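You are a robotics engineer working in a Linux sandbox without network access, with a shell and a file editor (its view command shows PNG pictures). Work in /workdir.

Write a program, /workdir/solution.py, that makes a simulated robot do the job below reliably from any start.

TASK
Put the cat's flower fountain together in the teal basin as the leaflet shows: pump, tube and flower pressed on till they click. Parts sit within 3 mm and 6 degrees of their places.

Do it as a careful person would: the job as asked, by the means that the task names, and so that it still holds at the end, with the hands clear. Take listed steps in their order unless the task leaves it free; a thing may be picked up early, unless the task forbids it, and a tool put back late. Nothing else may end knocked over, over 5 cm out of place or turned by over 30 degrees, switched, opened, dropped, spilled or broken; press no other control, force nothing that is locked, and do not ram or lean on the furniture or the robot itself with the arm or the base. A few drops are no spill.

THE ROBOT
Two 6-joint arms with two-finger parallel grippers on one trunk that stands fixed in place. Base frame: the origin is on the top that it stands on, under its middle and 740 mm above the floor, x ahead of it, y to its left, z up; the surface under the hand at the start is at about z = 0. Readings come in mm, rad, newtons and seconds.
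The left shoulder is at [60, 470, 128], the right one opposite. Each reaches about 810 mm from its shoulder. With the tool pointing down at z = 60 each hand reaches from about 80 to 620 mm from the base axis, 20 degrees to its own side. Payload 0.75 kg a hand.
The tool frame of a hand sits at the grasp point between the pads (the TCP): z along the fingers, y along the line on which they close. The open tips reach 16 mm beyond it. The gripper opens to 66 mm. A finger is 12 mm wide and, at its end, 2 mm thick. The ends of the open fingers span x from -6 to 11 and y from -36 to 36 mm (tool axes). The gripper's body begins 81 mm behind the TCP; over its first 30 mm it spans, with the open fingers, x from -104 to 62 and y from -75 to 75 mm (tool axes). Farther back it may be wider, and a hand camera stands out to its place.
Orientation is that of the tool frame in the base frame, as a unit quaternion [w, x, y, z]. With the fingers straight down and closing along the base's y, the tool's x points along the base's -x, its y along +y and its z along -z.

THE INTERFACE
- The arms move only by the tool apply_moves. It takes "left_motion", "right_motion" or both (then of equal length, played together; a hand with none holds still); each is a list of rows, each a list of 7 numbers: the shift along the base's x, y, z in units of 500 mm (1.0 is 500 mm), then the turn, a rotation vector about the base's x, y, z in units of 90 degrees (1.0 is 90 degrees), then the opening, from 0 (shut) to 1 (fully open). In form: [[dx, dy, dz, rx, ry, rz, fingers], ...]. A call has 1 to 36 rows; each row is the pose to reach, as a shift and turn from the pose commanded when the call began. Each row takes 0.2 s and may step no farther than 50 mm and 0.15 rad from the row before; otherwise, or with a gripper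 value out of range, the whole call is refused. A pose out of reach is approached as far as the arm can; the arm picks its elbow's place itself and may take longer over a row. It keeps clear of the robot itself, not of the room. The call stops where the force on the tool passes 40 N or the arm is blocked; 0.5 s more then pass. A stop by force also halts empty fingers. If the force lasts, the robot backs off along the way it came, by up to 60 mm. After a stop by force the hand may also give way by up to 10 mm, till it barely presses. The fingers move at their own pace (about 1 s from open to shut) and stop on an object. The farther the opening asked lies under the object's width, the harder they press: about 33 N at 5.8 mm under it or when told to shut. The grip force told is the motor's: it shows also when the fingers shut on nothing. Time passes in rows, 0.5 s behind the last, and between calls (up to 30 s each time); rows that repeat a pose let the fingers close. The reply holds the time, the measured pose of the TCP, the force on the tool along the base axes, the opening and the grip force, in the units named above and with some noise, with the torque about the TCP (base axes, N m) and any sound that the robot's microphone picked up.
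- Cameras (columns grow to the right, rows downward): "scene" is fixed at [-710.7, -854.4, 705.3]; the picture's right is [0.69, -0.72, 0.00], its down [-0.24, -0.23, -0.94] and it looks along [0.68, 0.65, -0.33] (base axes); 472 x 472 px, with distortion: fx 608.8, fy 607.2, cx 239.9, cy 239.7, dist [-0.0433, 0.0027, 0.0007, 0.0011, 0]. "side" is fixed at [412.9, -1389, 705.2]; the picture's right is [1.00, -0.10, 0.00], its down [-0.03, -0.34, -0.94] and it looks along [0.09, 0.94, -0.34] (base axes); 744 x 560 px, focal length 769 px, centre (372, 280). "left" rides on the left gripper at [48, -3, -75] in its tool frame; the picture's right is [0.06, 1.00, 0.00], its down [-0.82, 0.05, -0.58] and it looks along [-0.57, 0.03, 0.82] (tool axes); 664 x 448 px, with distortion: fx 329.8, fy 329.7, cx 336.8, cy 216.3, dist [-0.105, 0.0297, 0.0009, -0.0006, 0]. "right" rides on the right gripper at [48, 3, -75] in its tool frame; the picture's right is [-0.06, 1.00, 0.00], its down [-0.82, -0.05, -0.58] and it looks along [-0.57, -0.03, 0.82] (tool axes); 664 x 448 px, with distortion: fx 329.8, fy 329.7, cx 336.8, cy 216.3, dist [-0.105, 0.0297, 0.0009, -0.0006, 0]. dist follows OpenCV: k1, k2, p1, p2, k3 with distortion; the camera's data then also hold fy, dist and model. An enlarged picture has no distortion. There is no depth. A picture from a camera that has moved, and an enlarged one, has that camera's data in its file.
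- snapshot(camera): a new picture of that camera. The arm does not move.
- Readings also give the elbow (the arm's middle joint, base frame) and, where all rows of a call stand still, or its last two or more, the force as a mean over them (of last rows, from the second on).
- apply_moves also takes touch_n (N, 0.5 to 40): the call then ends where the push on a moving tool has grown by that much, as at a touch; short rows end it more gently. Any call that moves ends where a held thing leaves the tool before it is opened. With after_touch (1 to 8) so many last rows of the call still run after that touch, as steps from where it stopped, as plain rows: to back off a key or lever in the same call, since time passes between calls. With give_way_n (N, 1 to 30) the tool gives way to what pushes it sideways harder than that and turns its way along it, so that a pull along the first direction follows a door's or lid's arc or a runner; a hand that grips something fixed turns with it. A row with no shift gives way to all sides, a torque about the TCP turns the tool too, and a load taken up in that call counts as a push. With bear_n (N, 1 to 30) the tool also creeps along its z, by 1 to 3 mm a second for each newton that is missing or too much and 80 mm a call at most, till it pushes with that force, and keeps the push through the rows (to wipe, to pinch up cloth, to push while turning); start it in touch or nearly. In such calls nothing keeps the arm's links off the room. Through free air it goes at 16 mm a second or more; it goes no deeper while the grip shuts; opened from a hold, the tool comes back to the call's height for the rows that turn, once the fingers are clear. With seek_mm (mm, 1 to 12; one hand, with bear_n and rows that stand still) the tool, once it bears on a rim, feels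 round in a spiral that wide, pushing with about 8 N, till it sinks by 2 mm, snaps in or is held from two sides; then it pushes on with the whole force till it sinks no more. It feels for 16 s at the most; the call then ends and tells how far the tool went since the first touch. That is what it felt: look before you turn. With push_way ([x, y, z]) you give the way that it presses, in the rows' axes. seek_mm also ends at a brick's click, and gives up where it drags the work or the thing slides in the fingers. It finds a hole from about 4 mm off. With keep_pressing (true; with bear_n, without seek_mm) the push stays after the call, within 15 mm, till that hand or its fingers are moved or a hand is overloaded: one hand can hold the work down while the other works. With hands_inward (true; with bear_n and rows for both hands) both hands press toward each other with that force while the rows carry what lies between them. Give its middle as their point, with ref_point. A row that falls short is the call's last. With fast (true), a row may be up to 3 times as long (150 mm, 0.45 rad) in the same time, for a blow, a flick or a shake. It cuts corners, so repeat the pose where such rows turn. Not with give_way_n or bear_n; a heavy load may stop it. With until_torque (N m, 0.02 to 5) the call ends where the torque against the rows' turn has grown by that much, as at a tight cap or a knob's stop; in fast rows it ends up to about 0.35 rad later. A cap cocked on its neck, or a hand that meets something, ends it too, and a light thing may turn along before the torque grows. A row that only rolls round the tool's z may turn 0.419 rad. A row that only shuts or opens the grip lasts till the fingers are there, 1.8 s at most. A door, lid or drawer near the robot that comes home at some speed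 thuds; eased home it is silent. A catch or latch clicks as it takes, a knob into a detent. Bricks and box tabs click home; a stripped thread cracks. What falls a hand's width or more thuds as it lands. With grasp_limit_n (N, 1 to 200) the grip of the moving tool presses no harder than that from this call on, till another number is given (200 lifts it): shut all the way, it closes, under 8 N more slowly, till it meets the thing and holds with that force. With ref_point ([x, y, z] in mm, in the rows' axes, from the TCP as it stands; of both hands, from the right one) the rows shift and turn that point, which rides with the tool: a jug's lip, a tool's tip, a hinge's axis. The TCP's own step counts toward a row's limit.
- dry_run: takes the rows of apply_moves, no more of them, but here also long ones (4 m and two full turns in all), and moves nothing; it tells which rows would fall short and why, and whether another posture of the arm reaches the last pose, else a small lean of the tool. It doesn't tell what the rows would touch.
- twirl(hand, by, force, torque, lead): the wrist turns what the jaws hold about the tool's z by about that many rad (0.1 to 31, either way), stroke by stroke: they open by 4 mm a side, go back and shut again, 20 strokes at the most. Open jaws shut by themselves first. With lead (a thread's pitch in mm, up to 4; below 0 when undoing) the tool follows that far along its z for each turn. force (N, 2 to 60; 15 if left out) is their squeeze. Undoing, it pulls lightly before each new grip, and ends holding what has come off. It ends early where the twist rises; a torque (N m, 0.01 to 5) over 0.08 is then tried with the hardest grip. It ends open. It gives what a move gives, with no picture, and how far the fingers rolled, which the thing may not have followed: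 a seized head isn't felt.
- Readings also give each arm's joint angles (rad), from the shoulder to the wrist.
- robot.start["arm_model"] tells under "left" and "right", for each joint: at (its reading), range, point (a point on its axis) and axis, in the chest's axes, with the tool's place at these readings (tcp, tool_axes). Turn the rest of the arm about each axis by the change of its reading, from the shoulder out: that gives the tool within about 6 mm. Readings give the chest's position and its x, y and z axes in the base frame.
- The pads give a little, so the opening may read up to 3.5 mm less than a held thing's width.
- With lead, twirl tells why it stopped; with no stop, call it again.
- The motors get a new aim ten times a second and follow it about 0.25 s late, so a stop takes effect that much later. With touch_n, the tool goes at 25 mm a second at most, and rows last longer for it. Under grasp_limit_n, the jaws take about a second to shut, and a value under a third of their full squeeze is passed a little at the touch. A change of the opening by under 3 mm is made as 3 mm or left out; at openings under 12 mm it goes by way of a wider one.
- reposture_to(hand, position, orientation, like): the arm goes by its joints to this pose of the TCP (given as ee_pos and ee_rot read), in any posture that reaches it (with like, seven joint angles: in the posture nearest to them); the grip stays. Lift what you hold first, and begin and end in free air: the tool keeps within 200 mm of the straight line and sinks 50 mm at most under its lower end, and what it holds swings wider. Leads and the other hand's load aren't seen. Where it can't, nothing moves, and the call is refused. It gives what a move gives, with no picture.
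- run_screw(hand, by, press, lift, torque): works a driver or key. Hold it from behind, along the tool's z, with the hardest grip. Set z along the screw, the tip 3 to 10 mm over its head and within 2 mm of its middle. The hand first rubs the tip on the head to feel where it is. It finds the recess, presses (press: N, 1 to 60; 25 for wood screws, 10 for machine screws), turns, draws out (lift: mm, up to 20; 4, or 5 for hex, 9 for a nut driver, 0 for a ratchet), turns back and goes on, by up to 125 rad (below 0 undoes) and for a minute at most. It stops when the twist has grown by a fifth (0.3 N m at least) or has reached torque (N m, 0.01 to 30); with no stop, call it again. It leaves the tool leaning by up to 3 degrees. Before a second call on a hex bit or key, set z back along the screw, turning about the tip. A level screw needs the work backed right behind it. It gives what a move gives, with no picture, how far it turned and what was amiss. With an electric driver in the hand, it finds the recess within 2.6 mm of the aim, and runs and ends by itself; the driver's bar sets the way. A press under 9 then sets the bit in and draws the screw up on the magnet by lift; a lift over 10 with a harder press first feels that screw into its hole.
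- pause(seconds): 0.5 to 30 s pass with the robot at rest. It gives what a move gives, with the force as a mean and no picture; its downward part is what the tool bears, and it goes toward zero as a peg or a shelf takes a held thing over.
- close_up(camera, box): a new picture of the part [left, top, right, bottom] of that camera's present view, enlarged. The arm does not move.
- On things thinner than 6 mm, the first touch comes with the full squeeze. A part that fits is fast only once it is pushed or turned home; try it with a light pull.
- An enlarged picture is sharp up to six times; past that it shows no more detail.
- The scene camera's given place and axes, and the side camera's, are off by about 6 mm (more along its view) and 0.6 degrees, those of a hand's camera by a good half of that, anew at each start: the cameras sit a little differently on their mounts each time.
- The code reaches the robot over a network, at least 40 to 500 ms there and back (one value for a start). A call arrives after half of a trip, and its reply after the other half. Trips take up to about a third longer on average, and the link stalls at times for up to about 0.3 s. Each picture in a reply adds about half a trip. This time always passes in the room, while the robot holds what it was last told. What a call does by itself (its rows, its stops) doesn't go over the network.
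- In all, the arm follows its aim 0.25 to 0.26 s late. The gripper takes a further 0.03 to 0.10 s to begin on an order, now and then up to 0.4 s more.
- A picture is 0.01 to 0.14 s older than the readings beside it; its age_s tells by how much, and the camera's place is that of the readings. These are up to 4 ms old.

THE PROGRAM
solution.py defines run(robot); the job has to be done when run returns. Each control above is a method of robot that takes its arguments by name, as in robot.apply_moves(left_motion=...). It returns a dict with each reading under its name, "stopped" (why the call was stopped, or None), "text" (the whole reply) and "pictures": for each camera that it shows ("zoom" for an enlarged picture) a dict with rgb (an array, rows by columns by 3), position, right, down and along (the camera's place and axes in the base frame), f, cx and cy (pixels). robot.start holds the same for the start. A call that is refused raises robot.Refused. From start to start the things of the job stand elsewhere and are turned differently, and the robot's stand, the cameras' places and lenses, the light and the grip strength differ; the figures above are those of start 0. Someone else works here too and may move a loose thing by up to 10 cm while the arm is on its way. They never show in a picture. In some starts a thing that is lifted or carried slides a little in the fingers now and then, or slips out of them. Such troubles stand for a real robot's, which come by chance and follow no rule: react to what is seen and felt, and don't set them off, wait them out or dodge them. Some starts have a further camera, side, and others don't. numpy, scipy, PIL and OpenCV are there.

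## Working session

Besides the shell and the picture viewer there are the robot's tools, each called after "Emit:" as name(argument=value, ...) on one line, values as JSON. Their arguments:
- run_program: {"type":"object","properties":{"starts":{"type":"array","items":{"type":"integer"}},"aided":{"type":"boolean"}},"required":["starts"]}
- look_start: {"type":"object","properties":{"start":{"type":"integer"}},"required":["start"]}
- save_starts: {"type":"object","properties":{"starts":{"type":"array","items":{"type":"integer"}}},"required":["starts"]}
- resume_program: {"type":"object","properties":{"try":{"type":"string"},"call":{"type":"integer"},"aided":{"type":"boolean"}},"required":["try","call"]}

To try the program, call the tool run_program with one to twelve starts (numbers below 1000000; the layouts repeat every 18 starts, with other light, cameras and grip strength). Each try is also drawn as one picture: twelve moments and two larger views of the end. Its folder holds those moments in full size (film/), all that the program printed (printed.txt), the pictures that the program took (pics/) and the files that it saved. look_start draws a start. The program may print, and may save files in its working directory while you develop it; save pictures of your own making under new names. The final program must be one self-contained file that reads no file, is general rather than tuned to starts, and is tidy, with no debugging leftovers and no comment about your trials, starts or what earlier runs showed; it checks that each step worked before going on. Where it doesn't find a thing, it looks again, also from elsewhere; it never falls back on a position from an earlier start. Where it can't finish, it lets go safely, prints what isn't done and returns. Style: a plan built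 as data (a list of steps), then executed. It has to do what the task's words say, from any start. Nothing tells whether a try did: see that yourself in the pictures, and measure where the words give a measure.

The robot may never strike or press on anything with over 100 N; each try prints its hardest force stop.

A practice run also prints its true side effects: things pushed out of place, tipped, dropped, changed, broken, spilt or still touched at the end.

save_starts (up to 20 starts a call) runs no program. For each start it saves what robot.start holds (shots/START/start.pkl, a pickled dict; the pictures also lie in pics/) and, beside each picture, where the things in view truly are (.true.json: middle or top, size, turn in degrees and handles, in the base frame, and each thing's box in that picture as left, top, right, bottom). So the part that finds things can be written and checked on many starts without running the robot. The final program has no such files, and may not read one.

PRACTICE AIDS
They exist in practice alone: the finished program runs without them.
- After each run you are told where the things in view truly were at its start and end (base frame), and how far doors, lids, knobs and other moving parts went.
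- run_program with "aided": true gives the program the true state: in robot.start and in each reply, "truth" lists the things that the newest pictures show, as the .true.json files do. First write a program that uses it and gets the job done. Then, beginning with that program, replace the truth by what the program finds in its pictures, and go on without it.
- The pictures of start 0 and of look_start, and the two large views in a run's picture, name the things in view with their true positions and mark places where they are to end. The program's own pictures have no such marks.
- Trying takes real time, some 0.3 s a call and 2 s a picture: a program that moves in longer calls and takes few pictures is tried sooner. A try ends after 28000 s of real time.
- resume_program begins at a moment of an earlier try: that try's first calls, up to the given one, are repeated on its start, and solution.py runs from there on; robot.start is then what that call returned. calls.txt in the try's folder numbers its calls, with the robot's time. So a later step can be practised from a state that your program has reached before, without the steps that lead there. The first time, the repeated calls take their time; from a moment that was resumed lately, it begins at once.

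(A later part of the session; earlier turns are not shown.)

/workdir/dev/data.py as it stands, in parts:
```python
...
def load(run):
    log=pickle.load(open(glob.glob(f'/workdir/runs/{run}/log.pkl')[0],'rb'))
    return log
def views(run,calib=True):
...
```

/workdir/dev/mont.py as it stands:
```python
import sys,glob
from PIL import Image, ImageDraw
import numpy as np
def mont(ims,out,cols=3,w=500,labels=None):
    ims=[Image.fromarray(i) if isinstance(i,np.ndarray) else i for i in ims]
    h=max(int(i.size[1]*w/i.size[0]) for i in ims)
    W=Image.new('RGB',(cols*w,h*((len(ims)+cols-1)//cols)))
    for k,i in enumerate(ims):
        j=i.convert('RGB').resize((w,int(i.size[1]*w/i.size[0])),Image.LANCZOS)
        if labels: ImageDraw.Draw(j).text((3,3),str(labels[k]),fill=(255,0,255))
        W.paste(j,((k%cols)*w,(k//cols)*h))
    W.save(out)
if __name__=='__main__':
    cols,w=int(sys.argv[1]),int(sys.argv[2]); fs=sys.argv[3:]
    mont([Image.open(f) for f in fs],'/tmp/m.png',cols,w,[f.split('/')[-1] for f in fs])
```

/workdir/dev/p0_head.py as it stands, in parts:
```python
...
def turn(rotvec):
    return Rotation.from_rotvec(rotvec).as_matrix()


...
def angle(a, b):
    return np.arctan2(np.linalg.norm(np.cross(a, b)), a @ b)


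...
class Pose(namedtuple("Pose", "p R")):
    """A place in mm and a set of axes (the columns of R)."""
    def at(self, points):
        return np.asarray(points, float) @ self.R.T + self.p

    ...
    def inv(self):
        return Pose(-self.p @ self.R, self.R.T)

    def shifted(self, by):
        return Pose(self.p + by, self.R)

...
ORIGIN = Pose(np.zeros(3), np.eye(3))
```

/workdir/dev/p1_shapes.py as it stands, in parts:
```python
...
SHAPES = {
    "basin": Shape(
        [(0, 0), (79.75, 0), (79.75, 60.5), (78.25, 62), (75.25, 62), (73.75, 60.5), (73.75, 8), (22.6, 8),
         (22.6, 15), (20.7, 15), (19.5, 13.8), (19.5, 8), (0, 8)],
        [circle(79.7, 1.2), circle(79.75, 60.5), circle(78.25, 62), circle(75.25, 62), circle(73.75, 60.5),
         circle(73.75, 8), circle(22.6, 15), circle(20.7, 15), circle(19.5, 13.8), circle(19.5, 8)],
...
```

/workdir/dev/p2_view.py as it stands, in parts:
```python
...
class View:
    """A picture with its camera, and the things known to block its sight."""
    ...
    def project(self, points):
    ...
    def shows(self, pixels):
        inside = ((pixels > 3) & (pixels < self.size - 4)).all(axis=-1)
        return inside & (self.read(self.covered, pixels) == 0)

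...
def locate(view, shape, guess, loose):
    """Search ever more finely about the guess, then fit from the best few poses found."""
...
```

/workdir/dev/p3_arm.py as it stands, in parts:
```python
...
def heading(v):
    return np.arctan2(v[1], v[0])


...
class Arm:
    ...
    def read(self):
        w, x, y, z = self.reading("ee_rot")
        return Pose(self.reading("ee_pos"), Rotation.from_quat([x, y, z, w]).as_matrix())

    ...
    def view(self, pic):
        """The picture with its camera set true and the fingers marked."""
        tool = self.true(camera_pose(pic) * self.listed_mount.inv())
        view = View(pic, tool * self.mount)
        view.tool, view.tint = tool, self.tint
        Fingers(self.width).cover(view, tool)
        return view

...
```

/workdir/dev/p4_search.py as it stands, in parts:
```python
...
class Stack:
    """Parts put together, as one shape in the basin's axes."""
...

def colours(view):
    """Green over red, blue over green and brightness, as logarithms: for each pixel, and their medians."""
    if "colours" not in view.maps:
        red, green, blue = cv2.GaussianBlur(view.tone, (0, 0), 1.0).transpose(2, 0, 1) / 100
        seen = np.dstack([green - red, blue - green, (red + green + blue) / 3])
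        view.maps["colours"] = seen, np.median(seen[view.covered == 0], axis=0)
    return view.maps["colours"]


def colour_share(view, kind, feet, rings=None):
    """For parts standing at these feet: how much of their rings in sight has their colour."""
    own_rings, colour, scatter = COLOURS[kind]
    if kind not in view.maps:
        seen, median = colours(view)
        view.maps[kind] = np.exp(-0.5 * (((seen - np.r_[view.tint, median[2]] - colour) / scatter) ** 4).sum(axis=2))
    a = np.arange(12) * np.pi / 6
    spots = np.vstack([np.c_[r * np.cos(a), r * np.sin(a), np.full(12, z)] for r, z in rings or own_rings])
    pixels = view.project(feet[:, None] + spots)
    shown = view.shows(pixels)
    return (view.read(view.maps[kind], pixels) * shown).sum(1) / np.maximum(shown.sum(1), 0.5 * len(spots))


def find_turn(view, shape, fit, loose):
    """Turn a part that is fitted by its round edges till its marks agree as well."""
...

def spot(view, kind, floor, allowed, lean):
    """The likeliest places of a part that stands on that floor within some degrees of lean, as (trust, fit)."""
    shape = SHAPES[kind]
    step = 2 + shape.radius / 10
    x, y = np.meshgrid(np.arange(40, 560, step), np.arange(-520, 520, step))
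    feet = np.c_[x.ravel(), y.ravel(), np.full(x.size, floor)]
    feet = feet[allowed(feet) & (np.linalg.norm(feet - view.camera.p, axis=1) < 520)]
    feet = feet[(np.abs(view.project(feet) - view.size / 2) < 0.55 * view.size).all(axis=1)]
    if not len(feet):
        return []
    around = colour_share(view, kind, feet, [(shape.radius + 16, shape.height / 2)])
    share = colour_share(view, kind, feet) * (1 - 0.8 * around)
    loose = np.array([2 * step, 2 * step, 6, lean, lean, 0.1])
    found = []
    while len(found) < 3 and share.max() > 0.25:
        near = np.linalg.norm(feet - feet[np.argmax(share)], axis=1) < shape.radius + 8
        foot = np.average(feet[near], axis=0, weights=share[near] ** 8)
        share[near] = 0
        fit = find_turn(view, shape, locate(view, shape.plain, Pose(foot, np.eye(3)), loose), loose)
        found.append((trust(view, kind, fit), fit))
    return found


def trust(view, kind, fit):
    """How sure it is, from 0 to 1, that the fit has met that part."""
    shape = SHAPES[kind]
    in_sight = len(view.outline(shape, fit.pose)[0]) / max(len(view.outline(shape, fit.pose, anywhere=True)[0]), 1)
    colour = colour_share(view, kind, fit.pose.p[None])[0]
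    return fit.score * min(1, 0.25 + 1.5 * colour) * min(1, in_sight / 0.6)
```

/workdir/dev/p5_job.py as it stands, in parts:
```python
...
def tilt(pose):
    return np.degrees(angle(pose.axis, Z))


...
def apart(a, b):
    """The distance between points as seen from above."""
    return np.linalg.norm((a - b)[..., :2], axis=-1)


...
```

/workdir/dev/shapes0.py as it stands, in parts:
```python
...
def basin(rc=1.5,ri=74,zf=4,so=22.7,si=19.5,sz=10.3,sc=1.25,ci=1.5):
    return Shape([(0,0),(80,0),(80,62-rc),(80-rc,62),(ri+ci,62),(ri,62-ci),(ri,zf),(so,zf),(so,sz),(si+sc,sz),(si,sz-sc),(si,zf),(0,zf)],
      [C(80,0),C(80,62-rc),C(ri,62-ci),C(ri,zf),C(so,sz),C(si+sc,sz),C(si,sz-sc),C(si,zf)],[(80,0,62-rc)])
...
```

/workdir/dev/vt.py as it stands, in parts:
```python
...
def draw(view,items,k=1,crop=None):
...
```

```bash
cd /workdir/dev; python3 -c "
import pickle,numpy as np
for r in ['026_start100','027_start103','028_start102']:
    V=pickle.load(open('../runs/%s/views.pkl'%r,'rb'))
    print(r,len(V))
    for i,v in enumerate(V): print(i,v['side'],v.get('lookout'),v.get('zoom'))
    for t in V[0]['truth'] or []: print(t)
" | cut -c1-260 | head -120
```

```text
026_start100 24
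0 left (52, 430, 0) None
1 left (52, 330, 0) None
2 left None pump
3 left (52, 240, 0) None
4 left None pump
5 left None tube
6 left (60, 190, -20) None
7 left None tube
8 left (75, 330, 0) None
9 left (20, 400, 0) None
10 left (20, 250, 0) None
11 left (95, 260, -15) None
12 left (15, 190, -20) None
13 right (52, 430, 0) None
14 right (52, 330, 0) None
15 right (52, 240, 0) None
16 right None flower
17 right (60, 190, -20) None
18 right None flower
19 right (75, 330, 0) None
20 right (20, 400, 0) None
21 right (20, 250, 0) None
22 right (95, 260, -15) None
23 right (15, 190, -20) None
{'name': 'fountain basin', 'centre': [251.0, 9.0, 39.0], 'size': [160.0, 160.0, 62.0], 'yaw': -84.0, 'tilt': 0, 'foot_top_z': [8.0, 70.0]}
{'name': 'foam collar', 'centre': [261.0, 157.0, 19.0], 'size': [56.0, 56.0, 22.0], 'yaw': -82.0, 'tilt': 0, 'foot_top_z': [8.0, 30.0]}
{'name': 'filter dish', 'centre': [325.0, 289.0, 18.0], 'size': [160.0, 160.0, 20.0], 'yaw': -84.0, 'tilt': 0, 'foot_top_z': [8.0, 28.0]}
{'name': 'charcoal pod', 'centre': [190.0, -120.0, 15.0], 'size': [40.0, 40.0, 14.0], 'yaw': -84.0, 'tilt': 0, 'foot_top_z': [8.0, 22.0]}
{'name': 'charcoal pod', 'centre': [269.0, -132.0, 15.0], 'size': [40.0, 40.0, 14.0], 'yaw': -84.0, 'tilt': 0, 'foot_top_z': [8.0, 22.0]}
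{'name': 'drinking disc', 'centre': [377.0, -252.0, 21.0], 'size': [160.0, 160.0, 26.0], 'yaw': -84.0, 'tilt': 0, 'foot_top_z': [8.0, 34.0]}
{'name': 'fountain pump', 'centre': [217.0, 135.0, 27.0], 'size': [38.0, 38.0, 44.0], 'yaw': -116.0, 'tilt': 90, 'foot_top_z': [4.0, 50.0]}
{'name': 'riser tube', 'centre': [151.0, 182.0, 17.0], 'size': [17.0, 17.0, 68.0], 'yaw': 36.0, 'tilt': 90, 'foot_top_z': [5.0, 28.0]}
{'name': 'flower spout', 'centre': [150.0, -262.0, 20.0], 'size': [54.0, 54.0, 32.0], 'yaw': 176.0, 'tilt': 48, 'foot_top_z': [-17.0, 58.0]}
{'name': 'green t-shirt', 'centre': [361.0, -502.0, 32.0], 'corners': [[405.0, -403.0, 2.0], [261.0, -573.0, 4.0], [310.0, -603.0, 4.0], [478.0, -455.0, 8.0]], 'top_z': 111.0, 'own_corners': [[365.0, -581.0, 1.0], [357.0, -509.0, 1.0], [459.0, -453.0, 1.0], [2
{'name': 'flower fountain board', 'centre': [293.0, 13.0, 12.0], 'size': [716.0, 300.0, 24.0], 'yaw': -84.0, 'tilt': 0, 'foot_top_z': [0.0, 24.0]}
{'name': 'flower fountain leaflet', 'centre': [630.0, 361.0, 133.0], 'size': [420.0, 193.0, 265.0], 'yaw': -85.0, 'tilt': 0, 'foot_top_z': [0.0, 265.0]}
027_start103 26
0 left (52, 430, 0) None
1 left None collar
2 left (52, 330, 0) None
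3 left None collar
4 left None tube
5 left (52, 240, 0) None
6 left None tube
7 left (60, 190, -20) None
8 left (75, 330, 0) None
9 left None pump
10 left (20, 400, 0) None
11 left (20, 250, 0) None
12 left (95, 260, -15) None
13 left None pump
14 left (15, 190, -20) None
15 right (52, 430, 0) None
16 right (52, 330, 0) None
17 right (52, 240, 0) None
18 right None flower
19 right (60, 190, -20) None
20 right None flower
21 right (75, 330, 0) None
22 right (20, 400, 0) None
23 right (20, 250, 0) None
24 right (95, 260, -15) None
25 right (15, 190, -20) None
{'name': 'fountain basin', 'centre': [260.0, 9.0, 39.0], 'size': [160.0, 160.0, 62.0], 'yaw': -89.0, 'tilt': 0, 'foot_top_z': [8.0, 70.0]}
{'name': 'foam collar', 'centre': [337.0, 143.0, 19.0], 'size': [56.0, 56.0, 22.0], 'yaw': -69.0, 'tilt': 180, 'foot_top_z': [8.0, 30.0]}
{'name': 'filter dish', 'centre': [354.0, 283.0, 18.0], 'size': [160.0, 160.0, 20.0], 'yaw': -89.0, 'tilt': 0, 'foot_top_z': [8.0, 28.0]}
{'name': 'charcoal pod', 'centre': [189.0, -115.0, 15.0], 'size': [40.0, 40.0, 14.0], 'yaw': -89.0, 'tilt': 0, 'foot_top_z': [8.0, 22.0]}
{'name': 'charcoal pod', 'centre': [268.0, -133.0, 15.0], 'size': [40.0, 40.0, 14.0], 'yaw': -89.0, 'tilt': 0, 'foot_top_z': [8.0, 22.0]}
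{'name': 'drinking disc', 'centre': [367.0, -261.0, 21.0], 'size': [160.0, 160.0, 26.0], 'yaw': -89.0, 'tilt': 0, 'foot_top_z': [8.0, 34.0]}
{'name': 'fountain pump', 'centre': [26.0, 68.0, 19.0], 'size': [38.0, 38.0, 44.0], 'yaw': 25.0, 'tilt': 90, 'foot_top_z': [-6.0, 44.0]}
{'name': 'riser tube', 'centre': [213.0, 201.0, 17.0], 'size': [17.0, 17.0, 68.0], 'yaw': -173.0, 'tilt': 90, 'foot_top_z': [5.0, 28.0]}
{'name': 'flower spout', 'centre': [197.0, -227.0, 28.0], 'size': [54.0, 54.0, 32.0], 'yaw': -146.0, 'tilt': 48, 'foot_top_z': [-10.0, 67.0]}
{'name': 'green t-shirt', 'centre': [361.0, -502.0, 32.0], 'corners': [[405.0, -403.0, 2.0], [261.0, -573.0, 4.0], [310.0, -603.0, 4.0], [478.0, -455.0, 8.0]], 'top_z': 111.0, 'own_corners': [[365.0, -581.0, 1.0], [357.0, -509.0, 1.0], [459.0, -453.0, 1.0], [2
{'name': 'flower fountain board', 'centre': [302.0, 10.0, 12.0], 'size': [716.0, 300.0, 24.0], 'yaw': -89.0, 'tilt': 0, 'foot_top_z': [0.0, 24.0]}
{'name': 'resin cartridge', 'centre': [422.0, -205.0, -142.0], 'size': [41.0, 41.0, 60.0], 'yaw': -90.0, 'tilt': 0, 'foot_top_z': [-172.0, -112.0]}
{'name': 'filter housing', 'centre': [418.0, 342.0, -110.0], 'size': [56.0, 56.0, 123.0], 'yaw': -90.0, 'tilt': 0, 'foot_top_z': [-172.0, -49.0]}
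{'name': 'flower fountain leaflet', 'centre': [654.0, 366.0, 133.0], 'size': [420.0, 193.0, 265.0], 'yaw': -90.0, 'tilt': 0, 'foot_top_z': [0.0, 265.0]}
{'name': 'filter base', 'centre': [366.0, 70.0, -141.0], 'size': [364.0, 124.0, 62.0], 'yaw': -90.0, 'tilt': 0, 'foot_top_z': [-172.0, -110.0]}
028_start102 24
0 left (52, 430, 0) None
1 left None collar
2 left None pump
3 left (52, 330, 0) None
4 left None collar
5 left None pump
6 left (52, 240, 0) None
7 left (60, 190, -20) None
8 left (75, 330, 0) None
9 left (20, 400, 0) None
10 left (20, 250, 0) None
11 left (95, 260, -15) None
12 left (15, 190, -20) None
13 right (52, 430, 0) None
14 right (52, 330, 0) None
15 right (52, 240, 0) None
16 right None flower
17 right (60, 190, -20) None
18 right None flower
19 right (75, 330, 0) None
20 right (20, 400, 0) None
21 right (20, 250, 0) None
22 right (95, 260, -15) None
23 right (15, 190, -20) None
{'name': 'fountain basin', 'centre': [271.0, -13.0, 39.0], 'size': [160.0, 160.0, 62.0], 'yaw': -88.0, 'tilt': 0, 'foot_top_z': [8.0, 70.0]}
{'name': 'foam collar', 'centre': [427.0, 172.0, 36.0], 'size': [56.0, 56.0, 22.0], 'yaw': 7.0, 'tilt': 90, 'foot_top_z': [-3.0, 76.0]}
{'name': 'filter dish', 'centre': [361.0, 263.0, 18.0], 'size': [160.0, 160.0, 20.0], 'yaw': -88.0, 'tilt': 0, 'foot_top_z': [8.0, 28.0]}
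{'name': 'charcoal pod', 'centre': [201.0, -137.0, 15.0], 'size': [40.0, 40.0, 14.0], 'yaw': -88.0, 'tilt': 0, 'foot_top_z': [8.0, 22.0]}
{'name': 'charcoal pod', 'centre': [280.0, -155.0, 15.0], 'size': [40.0, 40.0, 14.0], 'yaw': -88.0, 'tilt': 0, 'foot_top_z': [8.0, 22.0]}
{'name': 'drinking disc', 'centre': [381.0, -281.0, 21.0], 'size': [160.0, 160.0, 26.0], 'yaw': -88.0, 'tilt': 0, 'foot_top_z': [8.0, 34.0]}
{'name': 'fountain pump', 'centre': [224.0, 85.0, 27.0], 'size': [38.0, 38.0, 44.0], 'yaw': -23.0, 'tilt': 90, 'foot_top_z': [5.0, 49.0]}
{'name': 'riser tube', 'centre': [-212.0, 147.0, -731.0], 'size': [17.0, 17.0, 68.0], 'yaw': -87.0, 'tilt': 90, 'foot_top_z': [-742.0, -721.0]}
{'name': 'flower spout', 'centre': [157.0, -235.0, 20.0], 'size': [54.0, 54.0, 32.0], 'yaw': -27.0, 'tilt': 48, 'foot_top_z': [-15.0, 55.0]}
{'name': 'green t-shirt', 'centre': [361.0, -502.0, 32.0], 'corners': [[405.0, -403.0, 2.0], [261.0, -573.0, 4.0], [310.0, -603.0, 4.0], [478.0, -455.0, 8.0]], 'top_z': 111.0, 'own_corners': [[365.0, -581.0, 1.0], [357.0, -509.0, 1.0], [459.0, -453.0, 1.0], [2
{'name': 'flower fountain board', 'centre': [313.0, -11.0, 12.0], 'size': [716.0, 300.0, 24.0], 'yaw': -88.0, 'tilt': 0, 'foot_top_z': [0.0, 24.0]}
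{'name': 'flower fountain leaflet', 'centre': [659.0, 361.0, 133.0], 'size': [420.0, 193.0, 265.0], 'yaw': -90.0, 'tilt': 0, 'foot_top_z': [0.0, 265.0]}
```

```bash
cd /workdir/dev; cat > tipdata.py <<'E'
from data import *
import vt
vt.say=lambda *a:None
RUNS=['026_start100','027_start103','028_start102']
def tviews(r):
    out=[]
    for v in pickle.load(open('/workdir/runs/%s/views.pkl'%r,'rb')):
        w=View(v['pic'],Pose(*v['camera'])); w.tool=Pose(*v['tool'])
        w.covered=np.unpackbits(v['covered'])[:w.covered.size].reshape(w.covered.shape)
        w.tint=colours(w)[1][:2]; w.meta=v; w.basin=Pose(*v['basin']); out.append(w)
    return out
E
python3 -c "
from tipdata import *
ims=[];lab=[]
for r in RUNS:
    for i,v in enumerate(tviews(r)):
        if v.meta.get('zoom'): ims.append(v.rgb); lab.append('%s %d %s'%(r,i,v.meta['zoom']))
mont(ims,'/tmp/m.png',5,320,lab)
V=tviews(RUNS[0]); W=tviews(RUNS[1])
mont([V[3].rgb,V[6].rgb,V[17].rgb,W[12].rgb],'/tmp/m2.png',2,664)
"
```

```text
(no output)
```

View /tmp/m.png

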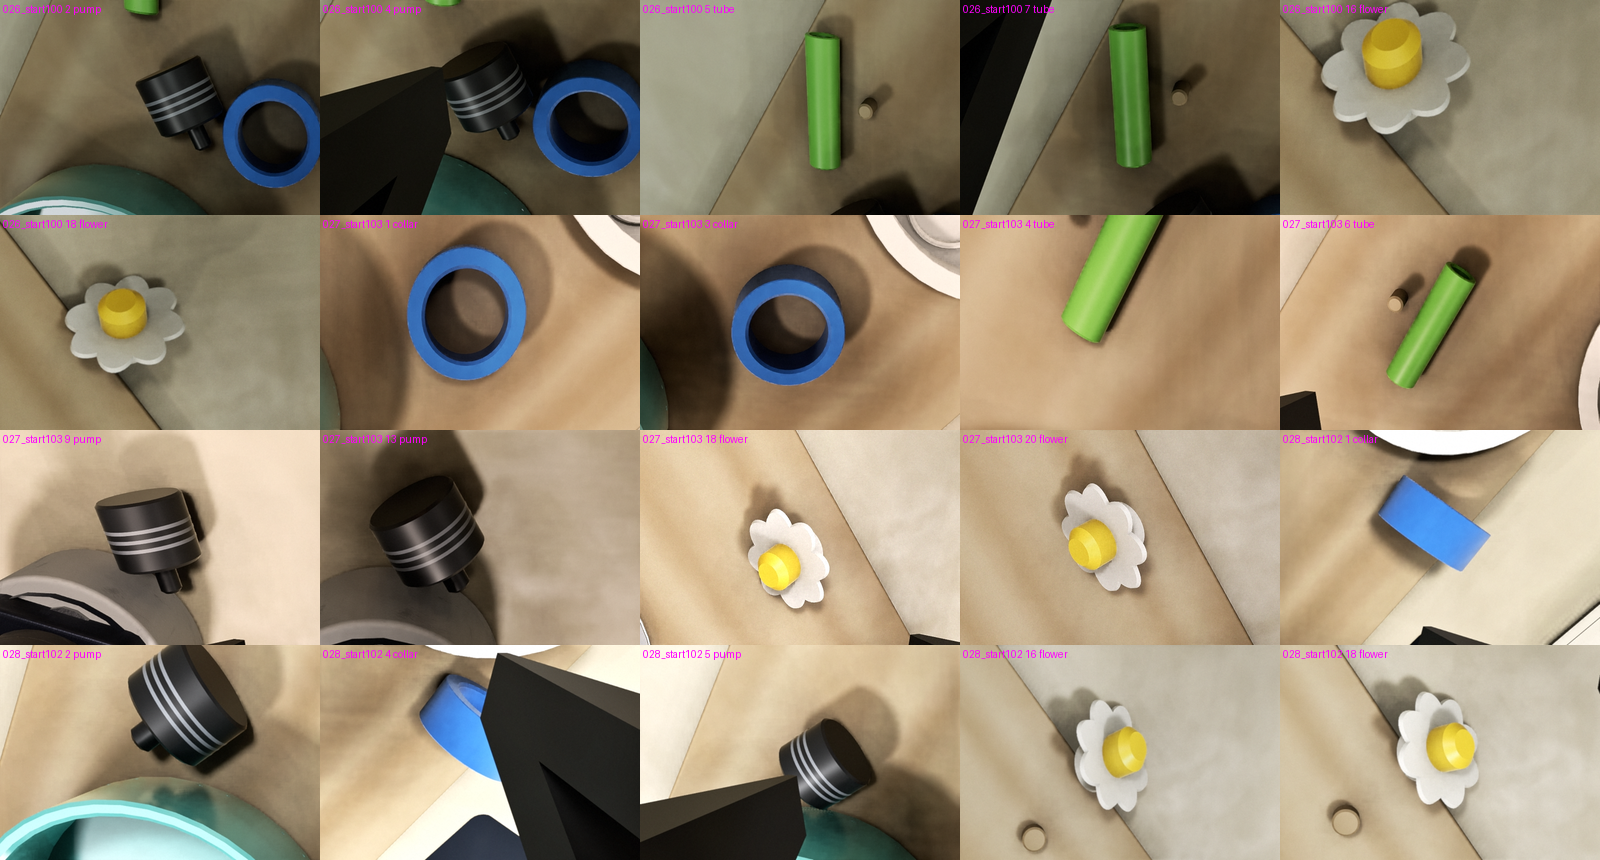

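View /tmp/m2.png

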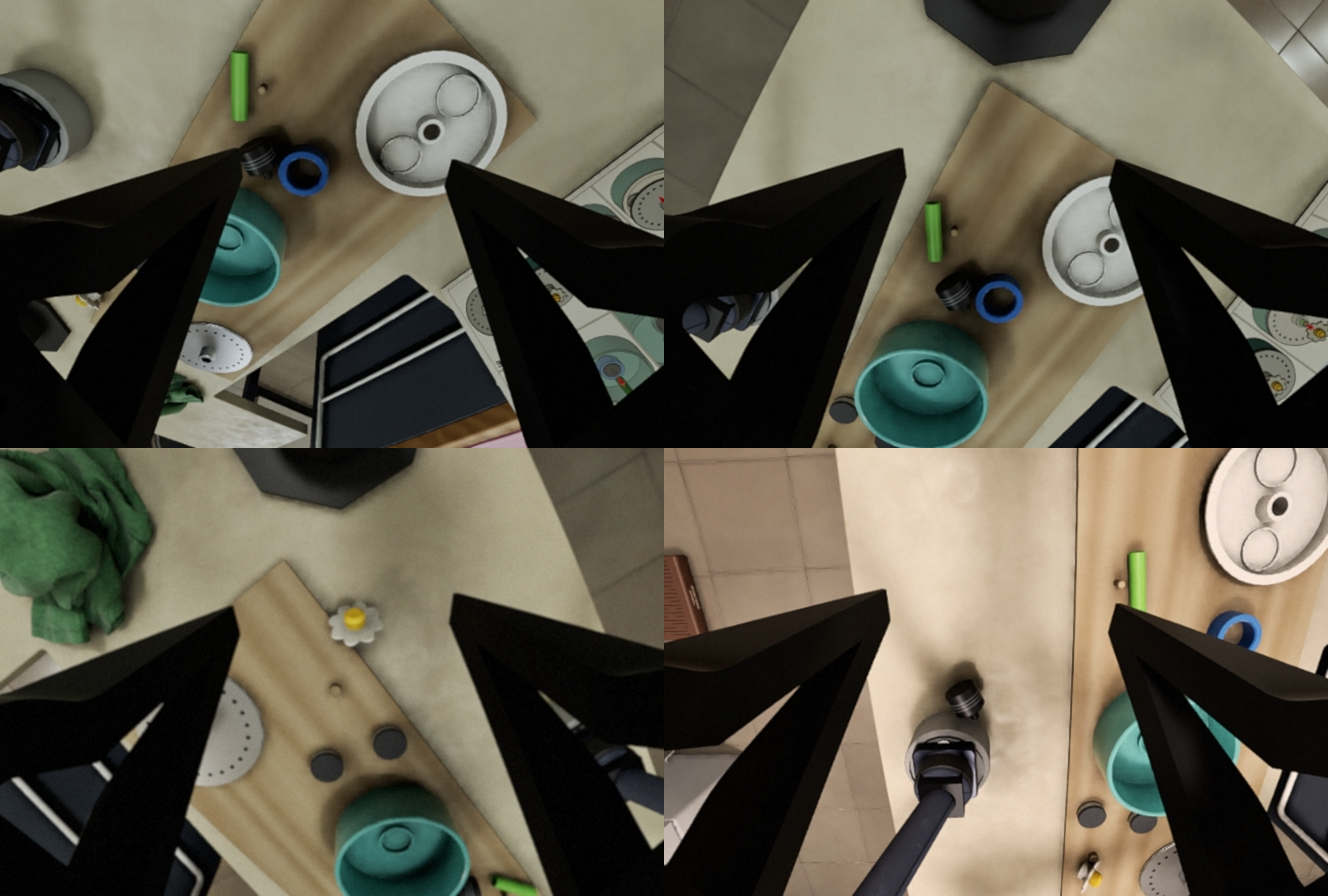

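```bash
cd /workdir/dev; cp p4_search.py old_p4_028.txt; cp p5_job.py old_p5_028.txt; cp p3_arm.py old_p3_028.txt
python3 - <<'E'
s=open('p4_search.py').read()
s=s.replace('''def colours(view):''','''# For a part that can fall over: the tilt at which it then lies, and how far the hand leans
# one way to take it and the other way to stand it up.
FALLEN = {"pump": (90, 25, 40), "collar": (90, 15, 35), "tube": (90, 35, 55), "pod": (90, 15, 35),
          "flower": (48, 10, 30)}


def lowest(shape, axes):
    """How far a part with these axes reaches below its foot."""
    return np.max(shape.section @ (np.hypot(*axes[:2, 2]), -axes[2, 2]))


def lying(kind):
    """The poses of a part that has fallen over in any direction, with its middle above the origin."""
    shape, axes = SHAPES[kind], turn(Y * np.radians(FALLEN[kind][0])) @ turn(Z * np.pi / 8)
    pose = Pose(Z * lowest(shape, axes) - X * axes[0, 2] * shape.height / 2, axes)
    return [Pose(np.zeros(3), turn(Z * a)) * pose for a in np.arange(12) * np.pi / 6]


def colours(view):''')
s=s.replace('''def colour_share(view, kind, feet, rings=None):
    """For parts standing at these feet: how much of their rings in sight has their colour."""''','''def colour_share(view, kind, feet, posture=ORIGIN, rings=None):
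    """For parts in that posture at these feet: how much of their rings in sight has their colour."""''')
s=s.replace("pixels = view.project(feet[:, None] + spots)","pixels = view.project(feet[:, None] + posture.at(spots))")
old=s[s.index("def spot(view"):s.index("def trust(")]
new='''def spot(view, kind, floor, allowed, lean, postures=(ORIGIN,)):
    """The likeliest places of a part on that floor, within some degrees of one of the postures, as (trust, fit)."""
    shape = SHAPES[kind]
    step = 2 + shape.radius / 10
    x, y = np.meshgrid(np.arange(40, 560, step), np.arange(-520, 520, step))
    feet = np.c_[x.ravel(), y.ravel(), np.full(x.size, floor)]
    feet = feet[allowed(feet) & (np.linalg.norm(feet - view.camera.p, axis=1) < 520)]
    feet = feet[(np.abs(view.project(feet) - view.size / 2) < 0.55 * view.size).all(axis=1)]
    if not len(feet):
        return []
    around = [(shape.radius + 16, shape.height / 2)]
    shares = np.array([colour_share(view, kind, feet, posture) *
                       (1 - 0.8 * colour_share(view, kind, feet, posture, around)) for posture in postures])
    loose = np.array([2 * step, 2 * step, 6, lean, lean, 0.1])
    found = []
    while len(found) < 3 and shares.max() > 0.25:
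        near = np.linalg.norm(feet - feet[np.argmax(shares.max(axis=0))], axis=1) < shape.radius + 8
        fits = []
        for posture, share in zip(postures, shares[:, near]):
            if share.max() > 0.6 * shares.max():
                guess = posture.shifted(np.average(feet[near], axis=0, weights=share ** 8))
                fits.append(find_turn(view, shape, locate(view, shape.plain, guess, loose), loose))
        shares[:, near] = 0
        found.append(max([(trust(view, kind, fit), fit) for fit in fits], key=lambda one: one[0]))
    return found


'''
s=s.replace(old,new)
s=s.replace("colour = colour_share(view, kind, fit.pose.p[None])[0]","colour = colour_share(view, kind, np.zeros((1, 3)), fit.pose)[0]")
open('p4_search.py','w').write(s)
E
cat > f1.py <<'E'
from tipdata import *
import time
ims=[];lab=[]
for r in RUNS:
    V=tviews(r)
    T={}
    for v in V:
        for t in v.meta['truth'] or []:
            if t['name'] in SHORT and 20<t.get('tilt',0)<160 and t['centre'][2]>0: T[SHORT[t['name']]]=t
    for i,v in enumerate(V):
        if v.meta.get('zoom'): continue
        sh=np.array([60,470 if v.meta['side']=='left' else -470,0])
        al=lambda f:(apart(f,sh)<540)&(apart(f,v.basin.p)>85)
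        for k,t in T.items():
            c=np.array(t['centre'],float)
            vis=v.shows(v.project(c)) and apart(c,sh)<540
            t0=time.time()
            up=spot(v,k,v.basin.p[2],al,1.5)
            F=spot(v,k,v.basin.p[2]-4,al,10,lying(k))
            f=lambda L:' '.join('%.2f(d%.0f t%.0f h%.0f)'%(s,np.linalg.norm((q.pose.at(Z*SHAPES[k].height/2)-c)[:2]),tilt(q.pose),np.degrees(heading(q.pose.axis))) for s,q in L if s>0.4)
            if vis or f(F) or f(up): print(r[:3],i,k,'vis' if vis else '---','%.1fs'%(time.time()-t0),'UP',f(up),'| LY',f(F),flush=True)
E
time python3 f1.py
```

```text
026 1 pump vis 4.6s UP 0.45(d5 t1 h-108) | LY 0.70(d4 t83 h-28)
026 1 tube --- 2.9s UP  | LY 0.50(d8 t99 h-61) 0.43(d22 t94 h-82) 0.51(d6 t91 h-56)
026 3 pump vis 3.9s UP 0.53(d9 t1 h-35) | LY 0.68(d12 t86 h-29) 0.59(d140 t90 h-92) 0.44(d208 t79 h-79)
026 3 tube vis 3.6s UP 0.41(d15 t3 h51) 0.42(d41 t5 h54) | LY 0.85(d0 t100 h125) 0.85(d0 t100 h125) 0.76(d4 t89 h122)
026 6 pump vis 3.7s UP 0.44(d16 t1 h-128) | LY 0.63(d15 t86 h-115)
026 6 tube vis 3.2s UP 0.41(d9 t1 h128) 0.49(d38 t6 h94) 0.51(d39 t6 h83) | LY 0.81(d2 t90 h123) 0.82(d2 t91 h123) 0.82(d2 t91 h123)
026 8 pump vis 3.5s UP 0.48(d11 t1 h117) 0.41(d48 t1 h124) | LY 0.77(d8 t88 h-29) 0.64(d5 t59 h-28) 0.49(d233 t63 h128)
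026 8 tube vis 3.2s UP  | LY 0.90(d7 t96 h-57) 0.90(d7 t98 h-57) 0.90(d7 t100 h-57)
026 10 pump vis 3.9s UP 0.48(d19 t0 h-28) | LY 0.71(d11 t87 h-22) 0.46(d229 t82 h1) 0.51(d153 t99 h-59)
026 11 pump --- 3.5s UP 0.41(d253 t1 h35) | LY 0.52(d238 t108 h24)
026 11 tube vis 2.9s UP 0.41(d13 t1 h-96) 0.43(d35 t1 h-155) | LY 0.90(d15 t116 h117) 0.90(d15 t114 h117) 0.90(d14 t121 h116)
026 12 pump --- 3.9s UP 0.52(d18 t3 h122) | LY 0.75(d13 t104 h-41) 0.57(d290 t82 h132) 0.71(d20 t106 h-43)
026 12 tube vis 3.9s UP  | LY 0.87(d12 t85 h-56) 0.77(d11 t91 h123) 0.82(d13 t81 h-53)
026 13 pump --- 4.0s UP 0.47(d282 t1 h-31) | LY 0.61(d277 t126 h103) 0.56(d277 t125 h114)
026 14 pump --- 4.1s UP 0.56(d286 t1 h-108) 0.62(d267 t1 h-143) | LY 0.57(d277 t127 h137) 0.58(d254 t116 h101)
026 15 pump --- 4.0s UP 0.54(d270 t1 h-105) 0.57(d289 t1 h-107) | LY 0.56(d278 t100 h58) 0.56(d262 t106 h54) 0.62(d605 t89 h77)
026 15 tube --- 4.4s UP 0.41(d647 t1 h15) | LY 0.48(d672 t92 h8) 0.54(d674 t90 h9)
026 15 flower vis 3.6s UP 0.44(d12 t3 h-89) | LY 0.44(d12 t7 h-96)
026 17 pump --- 3.7s UP 0.56(d292 t0 h-164) 0.58(d273 t1 h-72) | LY 0.56(d279 t119 h110) 0.60(d260 t102 h68) 0.55(d592 t103 h-90)
026 17 tube --- 4.5s UP  | LY 0.50(d666 t94 h54) 0.47(d689 t123 h15)
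026 17 flower vis 3.3s UP  | LY 0.42(d19 t52 h68)
026 19 pump --- 3.6s UP 0.55(d267 t1 h118) 0.56(d285 t1 h146) | LY 0.56(d283 t106 h28) 0.55(d259 t114 h56) 0.44(d257 t80 h104)
026 20 pump --- 3.5s UP  | LY 0.42(d638 t93 h71) 0.44(d587 t96 h163) 0.41(d517 t104 h-179)
026 20 tube --- 3.2s UP  | LY 0.51(d665 t94 h-29) 0.48(d742 t107 h-57) 0.56(d724 t103 h37)
026 21 pump --- 3.8s UP 0.57(d294 t1 h-120) 0.57(d277 t2 h-54) | LY 0.53(d276 t96 h72) 0.53(d271 t75 h-79) 0.59(d641 t95 h82)
026 21 tube --- 3.9s UP  | LY 0.48(d706 t82 h-55) 0.48(d674 t102 h25) 0.53(d672 t102 h-173)
026 22 pump --- 3.4s UP 0.49(d288 t1 h-119) | LY 0.55(d287 t95 h7) 0.44(d238 t101 h81) 0.51(d192 t99 h57)
026 22 flower vis 3.1s UP  | LY 
026 23 pump --- 3.9s UP 0.55(d280 t1 h-94) | LY 0.63(d264 t119 h156) 0.53(d545 t126 h106)
026 23 tube --- 4.4s UP 0.42(d699 t3 h64) | LY 0.59(d700 t101 h108) 0.59(d700 t101 h109) 0.46(d666 t106 h-164)
026 23 flower vis 3.4s UP  | LY 
027 2 pump --- 3.7s UP  | LY 0.45(d40 t111 h125)
027 2 tube vis 2.7s UP 0.41(d0 t3 h16) | LY 0.82(d9 t90 h-82) 0.82(d9 t92 h-82) 0.82(d9 t90 h-82)
027 5 pump vis 3.8s UP 0.44(d1 t1 h-21) | LY 0.59(d344 t88 h-92) 0.46(d323 t101 h-138) 0.45(d350 t134 h-94)
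027 5 tube vis 3.2s UP 0.47(d32 t2 h128) 0.45(d17 t1 h160) 0.41(d13 t2 h-130) | LY 0.74(d12 t87 h-83) 0.77(d17 t104 h98) 0.71(d32 t114 h-83)
027 7 pump --- 3.8s UP  | LY 0.52(d309 t84 h90) 0.45(d357 t78 h135) 0.43(d310 t84 h90)
027 7 tube vis 3.1s UP 0.41(d34 t3 h126) 0.50(d20 t0 h118) | LY 0.72(d13 t87 h-83) 0.73(d14 t84 h-83) 0.71(d13 t90 h98)
027 8 pump vis 2.7s UP 0.47(d1 t1 h22) | LY 0.57(d38 t89 h-94)
027 8 tube vis 3.0s UP 0.43(d35 t2 h-136) | LY 0.87(d12 t103 h-80) 0.87(d12 t106 h-79) 0.87(d12 t104 h-79)
027 11 pump --- 4.0s UP  | LY 0.45(d404 t88 h-84) 0.53(d414 t105 h95)
027 11 tube vis 3.6s UP  | LY 0.63(d18 t65 h-79) 0.81(d12 t95 h-84) 0.86(d11 t86 h-82)
027 12 pump vis 3.7s UP  | LY 
027 12 tube vis 2.6s UP  | LY 0.81(d15 t91 h-83) 0.82(d16 t109 h88) 0.61(d27 t96 h-80)
027 14 pump --- 4.1s UP  | LY 0.46(d318 t105 h-48) 0.41(d442 t92 h135) 0.42(d390 t79 h179)
027 14 tube --- 4.2s UP  | LY 0.55(d18 t93 h164) 0.68(d23 t95 h98) 0.50(d19 t86 h-113)
027 15 pump --- 3.8s UP 0.64(d311 t3 h-63) | LY 0.65(d304 t123 h109) 0.64(d304 t123 h110)
027 16 pump --- 4.0s UP 0.71(d251 t3 h-54) 0.62(d322 t2 h-137) | LY 0.64(d238 t108 h96) 0.61(d317 t113 h91) 0.56(d28 t97 h39)
027 17 pump --- 3.9s UP 0.58(d263 t3 h-77) 0.62(d332 t2 h-129) | LY 0.70(d252 t119 h78) 0.63(d331 t32 h-113) 0.41(d82 t91 h148)
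027 17 tube --- 4.0s UP  | LY 0.55(d664 t94 h-61) 0.57(d674 t101 h78) 0.42(d646 t82 h-38)
027 17 flower vis 3.6s UP  | LY 0.71(d12 t48 h-19)
027 19 pump --- 4.2s UP 0.61(d335 t2 h-133) 0.64(d267 t2 h-114) | LY 0.63(d335 t99 h45) 0.59(d261 t121 h14) 0.43(d446 t69 h53)
027 19 tube --- 4.6s UP 0.43(d652 t1 h-66) 0.46(d687 t1 h50) | LY 0.41(d675 t91 h125) 0.54(d689 t96 h157) 0.55(d696 t88 h-111)
027 19 flower vis 3.4s UP 0.40(d17 t2 h-154) | LY 0.68(d10 t48 h-19)
027 21 pump --- 4.2s UP 0.61(d246 t1 h-138) 0.63(d314 t1 h-135) | LY 0.57(d319 t111 h54) 0.59(d244 t115 h63)
027 22 pump --- 3.6s UP  | LY 0.48(d710 t99 h68) 0.51(d595 t75 h-7) 0.44(d665 t96 h160)
027 22 tube --- 3.5s UP  | LY 0.55(d664 t78 h-34) 0.65(d706 t97 h35) 0.55(d673 t97 h-37)
027 23 pump --- 3.8s UP 0.60(d273 t3 h-77) 0.52(d340 t1 h46) | LY 0.61(d331 t93 h93) 0.59(d267 t79 h-83) 0.60(d699 t98 h79)
027 23 tube --- 4.0s UP 0.42(d661 t1 h-16) | LY 0.59(d686 t98 h84) 0.50(d716 t108 h-32) 0.51(d670 t101 h-22)
027 23 flower --- 3.4s UP  | LY 0.51(d24 t49 h-19)
027 24 pump vis 3.6s UP 0.49(d329 t4 h-144) 0.44(d88 t1 h31) 0.47(d37 t2 h-89) | LY 0.62(d344 t113 h-31) 0.55(d69 t97 h-8) 0.62(d32 t105 h-9)
027 24 flower vis 3.2s UP  | LY 
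027 25 pump --- 4.0s UP 0.41(d459 t1 h103) | LY 0.45(d580 t107 h-140) 0.49(d525 t79 h174) 0.49(d455 t123 h106)
027 25 tube --- 4.5s UP 0.52(d707 t3 h58) 0.48(d678 t3 h11) 0.45(d691 t3 h-53) | LY 0.61(d703 t95 h-94) 0.58(d682 t74 h-16) 0.61(d702 t96 h-94)
027 25 flower vis 3.5s UP  | LY 
028 0 collar vis 2.8s UP  | LY 0.70(d10 t90 h-78) 0.58(d10 t91 h102) 0.52(d10 t90 h102)
028 0 pump vis 3.5s UP 0.45(d8 t2 h-70) | LY 0.77(d8 t94 h-107) 0.77(d8 t94 h-107) 0.62(d5 t102 h150)
028 3 collar vis 3.1s UP  | LY 0.64(d12 t89 h-78) 0.54(d19 t92 h-74)
028 3 pump vis 3.9s UP 0.49(d8 t2 h-137) | LY 0.89(d15 t87 h-108) 0.43(d228 t83 h23)
028 6 collar vis 3.5s UP 0.41(d43 t1 h143) | LY 0.74(d19 t92 h-75) 0.68(d17 t90 h103) 0.73(d18 t93 h-75)
028 6 pump vis 3.9s UP 0.48(d15 t1 h174) | LY 0.80(d22 t108 h-103) 0.44(d182 t85 h-90) 0.42(d189 t114 h-63)
028 7 collar vis 3.3s UP  | LY 0.71(d23 t91 h-76) 0.67(d21 t91 h102) 0.67(d21 t91 h102)
028 7 pump vis 4.2s UP 0.46(d14 t2 h-113) | LY 0.79(d17 t86 h-109) 0.51(d329 t83 h95)
028 8 collar vis 3.2s UP  | LY 0.73(d24 t92 h-76) 0.68(d35 t89 h-77) 0.55(d23 t89 h103)
028 8 pump vis 3.3s UP 0.47(d13 t1 h4) | LY 0.69(d5 t89 h-109)
028 9 collar vis 3.7s UP  | LY 0.81(d12 t91 h-78) 0.81(d12 t91 h-78)
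028 10 collar --- 3.2s UP 0.42(d19 t1 h-127) 0.43(d17 t1 h-108) 0.40(d29 t1 h113) | LY 0.82(d19 t90 h-77) 0.82(d19 t90 h-77) 0.71(d26 t88 h103)
028 10 pump vis 3.5s UP 0.43(d28 t1 h-168) | LY 0.79(d31 t86 h-108) 0.41(d259 t85 h-74)
028 11 pump --- 3.7s UP 0.40(d230 t2 h-172) | LY 0.60(d207 t105 h-44) 0.53(d228 t101 h0) 0.43(d185 t89 h-33)
028 12 collar vis 3.8s UP 0.40(d31 t1 h161) 0.40(d31 t0 h149) | LY 0.81(d29 t91 h-78) 0.81(d29 t92 h-77) 0.81(d29 t92 h-78)
028 12 pump --- 4.3s UP  | LY 0.49(d328 t82 h140) 0.47(d363 t99 h5) 0.42(d401 t79 h-175)
028 13 pump --- 4.5s UP 0.41(d244 t1 h86) | LY 0.59(d240 t110 h65) 0.41(d441 t123 h-178)
028 14 pump --- 4.2s UP 0.54(d248 t1 h-157) 0.64(d226 t0 h49) | LY 0.53(d239 t116 h86) 0.59(d212 t113 h107)
028 15 pump --- 3.7s UP 0.56(d250 t1 h-162) 0.58(d228 t2 h-96) | LY 0.56(d235 t121 h95) 0.58(d211 t107 h74) 0.73(d554 t100 h-91)
028 15 flower vis 3.5s UP  | LY 0.59(d8 t47 h175)
028 17 pump --- 4.2s UP 0.57(d230 t2 h-89) 0.56(d252 t1 h-138) | LY 0.57(d242 t127 h124) 0.51(d219 t122 h9) 0.49(d545 t101 h-90)
028 17 flower vis 3.7s UP  | LY 0.42(d9 t16 h-133)
028 19 pump --- 4.2s UP 0.53(d226 t1 h160) 0.56(d245 t1 h-135) | LY 0.53(d242 t112 h52) 0.52(d218 t116 h29)
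028 20 collar --- 2.8s UP  | LY 0.60(d454 t73 h-1) 0.44(d509 t74 h-1) 0.64(d398 t75 h-0)
028 20 pump --- 3.8s UP  | LY 0.49(d457 t73 h-1) 0.45(d474 t73 h-1) 0.43(d592 t96 h72)
028 21 pump --- 4.3s UP 0.48(d223 t1 h137) 0.57(d252 t3 h-110) | LY 0.57(d225 t98 h103) 0.58(d198 t94 h111) 0.49(d580 t90 h-93)
028 22 pump --- 3.4s UP 0.55(d247 t2 h-158) | LY 0.53(d246 t35 h-170) 0.53(d246 t97 h4) 0.45(d218 t106 h61)
028 22 flower vis 3.6s UP  | LY 0.62(d7 t47 h174)
028 23 pump --- 4.4s UP 0.50(d224 t2 h136) | LY 0.63(d216 t111 h146) 0.43(d611 t105 h-135)
028 23 flower vis 3.8s UP  | LY 0.55(d12 t47 h175)
real	8m35.132s
user	8m28.060s
sys	0m2.945s
```

```bash
cd /workdir/dev
python3 - <<'E'
s=open('p4_search.py').read()
s=s.replace('''def colours(view):''','''def fallen(pose):
    return angle(pose.axis, Z) > 0.6


def locate_part(view, kind, guess, loose):
    """Locate a part. One that has fallen over keeps its tilt, and is loose along and about the floor's axes."""
    if not fallen(guess):
        return locate(view, SHAPES[kind], guess, loose)
    middle = Pose(guess.at(Z * SHAPES[kind].height / 2), np.eye(3))
    fit = locate(view, Stack([(kind, middle.inv() * guess)]), middle, np.r_[loose[:3], 1.5, 1.5, 8])
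    return fit._replace(pose=fit.pose * middle.inv() * guess)


def colours(view):''')
s=s.replace('''                fits.append(find_turn(view, shape, locate(view, shape.plain, guess, loose), loose))
''','''                fits.append(locate_part(view, kind, guess, loose) if fallen(guess) else
                            find_turn(view, shape, locate(view, shape.plain, guess, loose), loose))
''')
open('p4_search.py','w').write(s)
E
cat > f2.py <<'E'
from tipdata import *
import time,sys
ims=[];lab=[]
for r in [RUNS[int(a)] for a in sys.argv[1:]]:
    V=tviews(r)
    T={}
    for v in V:
        for t in v.meta['truth'] or []:
            if t['name'] in SHORT and 20<t.get('tilt',0)<160 and t['centre'][2]>0: T[SHORT[t['name']]]=t
    out={}
    for i,v in enumerate(V):
        if v.meta.get('zoom'): continue
        for k,t in T.items():
            c=np.array(t['centre'],float)
            if not (v.shows(v.project(c)) and np.linalg.norm(c-v.camera.p)<520): continue
            F=spot(v,k,v.basin.p[2]-4,lambda f:apart(f,c)<90,1.5,lying(k))
            if not F: out.setdefault(k,[]).append('%d:none'%i); continue
            s,q=max(F,key=lambda o:o[0])
            txt='%d:%.2f(d%.0f z%.0f h%.0f)'%(i,s,apart(q.pose.at(Z*SHAPES[k].height/2),c),q.pose.at(Z*SHAPES[k].height/2)[2]-v.basin.p[2]+8-c[2],np.degrees(heading(q.pose.axis)))
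            for w in V[i+1:i+3]:
                if not w.meta.get('zoom'): break
                if w.meta['zoom']==k:
                    z=locate_part(w,k,q.pose,np.array([2,2,3,1,1,2]))
                    txt+=' Z%.2f(h%.0f t%.0f)'%(trust(v,k,z),np.degrees(heading(z.pose.axis)),tilt(z.pose))
                    ims.append(draw(w,[(SHAPES[k],z.pose)])); lab.append(r+k+' %.2f'%z.score)
            out.setdefault(k,[]).append(txt)
    for k in out: print(r[:3],k,'; '.join(out[k]),flush=True)
mont(ims,'/tmp/m%s.png'%sys.argv[1],4,400,lab)
E
(python3 f2.py 0 1 & python3 f2.py 2; wait)
```

```text
026 pump 1:0.68(d4 z-2 h-29) Z0.85(h-29 t89); 3:0.68(d14 z9 h-29) Z0.54(h-27 t90); 6:0.68(d6 z-5 h-28); 8:0.78(d8 z-9 h-29); 10:0.71(d12 z-4 h-22); 19:0.62(d15 z-7 h91)
026 tube 3:0.80(d4 z-2 h-57) Z0.87(h-57 t89); 6:0.82(d2 z-0 h123) Z0.81(h123 t91); 8:0.90(d7 z-4 h123); 11:0.87(d10 z-17 h-57); 12:0.85(d12 z5 h-57); 13:0.54(d13 z-16 h126); 19:0.60(d25 z8 h125)
026 flower 15:0.42(d16 z-2 h69) Z0.32(h69 t49); 17:0.44(d19 z-3 h67) Z0.28(h70 t48); 22:0.38(d24 z10 h-113); 23:0.34(d19 z7 h126)
028 collar 0:0.70(d10 z-1 h-78) Z0.74(h-78 t90); 3:0.63(d13 z-6 h-77) Z0.67(h-78 t89); 6:0.72(d17 z-1 h-77); 7:0.70(d22 z1 h-76); 8:0.74(d24 z-4 h-76); 9:0.81(d12 z-1 h-78); 12:0.81(d29 z-6 h-77); 13:0.76(d9 z-8 h96)
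028 pump 0:0.77(d9 z1 h-106) Z0.84(h-109 t91); 3:0.89(d14 z-17 h-108) Z0.83(h-108 t89); 6:0.77(d19 z-10 h-109); 7:0.78(d16 z-5 h-108); 8:0.69(d6 z1 h-109); 10:0.75(d31 z-9 h-108); 13:0.24(d11 z-5 h-176); 19:0.70(d27 z-12 h69); 22:0.58(d14 z3 h48)
028 flower 15:0.56(d7 z-2 h176) Z0.66(h174 t48); 17:0.55(d5 z-3 h178) Z0.66(h174 t48); 22:0.61(d8 z6 h177); 23:0.52(d10 z2 h178)
027 tube 2:0.81(d9 z-9 h-83) Z0.87(h-83 t91); 5:0.76(d10 z6 h-83) Z0.88(h-83 t89); 7:0.71(d12 z4 h-83); 8:0.86(d12 z-26 h98); 11:0.83(d10 z-4 h-83); 12:0.81(d15 z-15 h-83); 21:0.69(d39 z9 h91)
027 pump 5:0.75(d20 z-7 h-65); 8:0.73(d10 z3 h-65) Z0.70(h-66 t91); 12:none; 24:0.66(d20 z-12 h-6)
027 flower 17:0.58(d10 z-3 h-14) Z0.70(h-19 t48); 19:0.57(d10 z-5 h-13) Z0.74(h-18 t48); 24:0.53(d12 z-3 h-16); 25:0.17(d32 z2 h-140)
```

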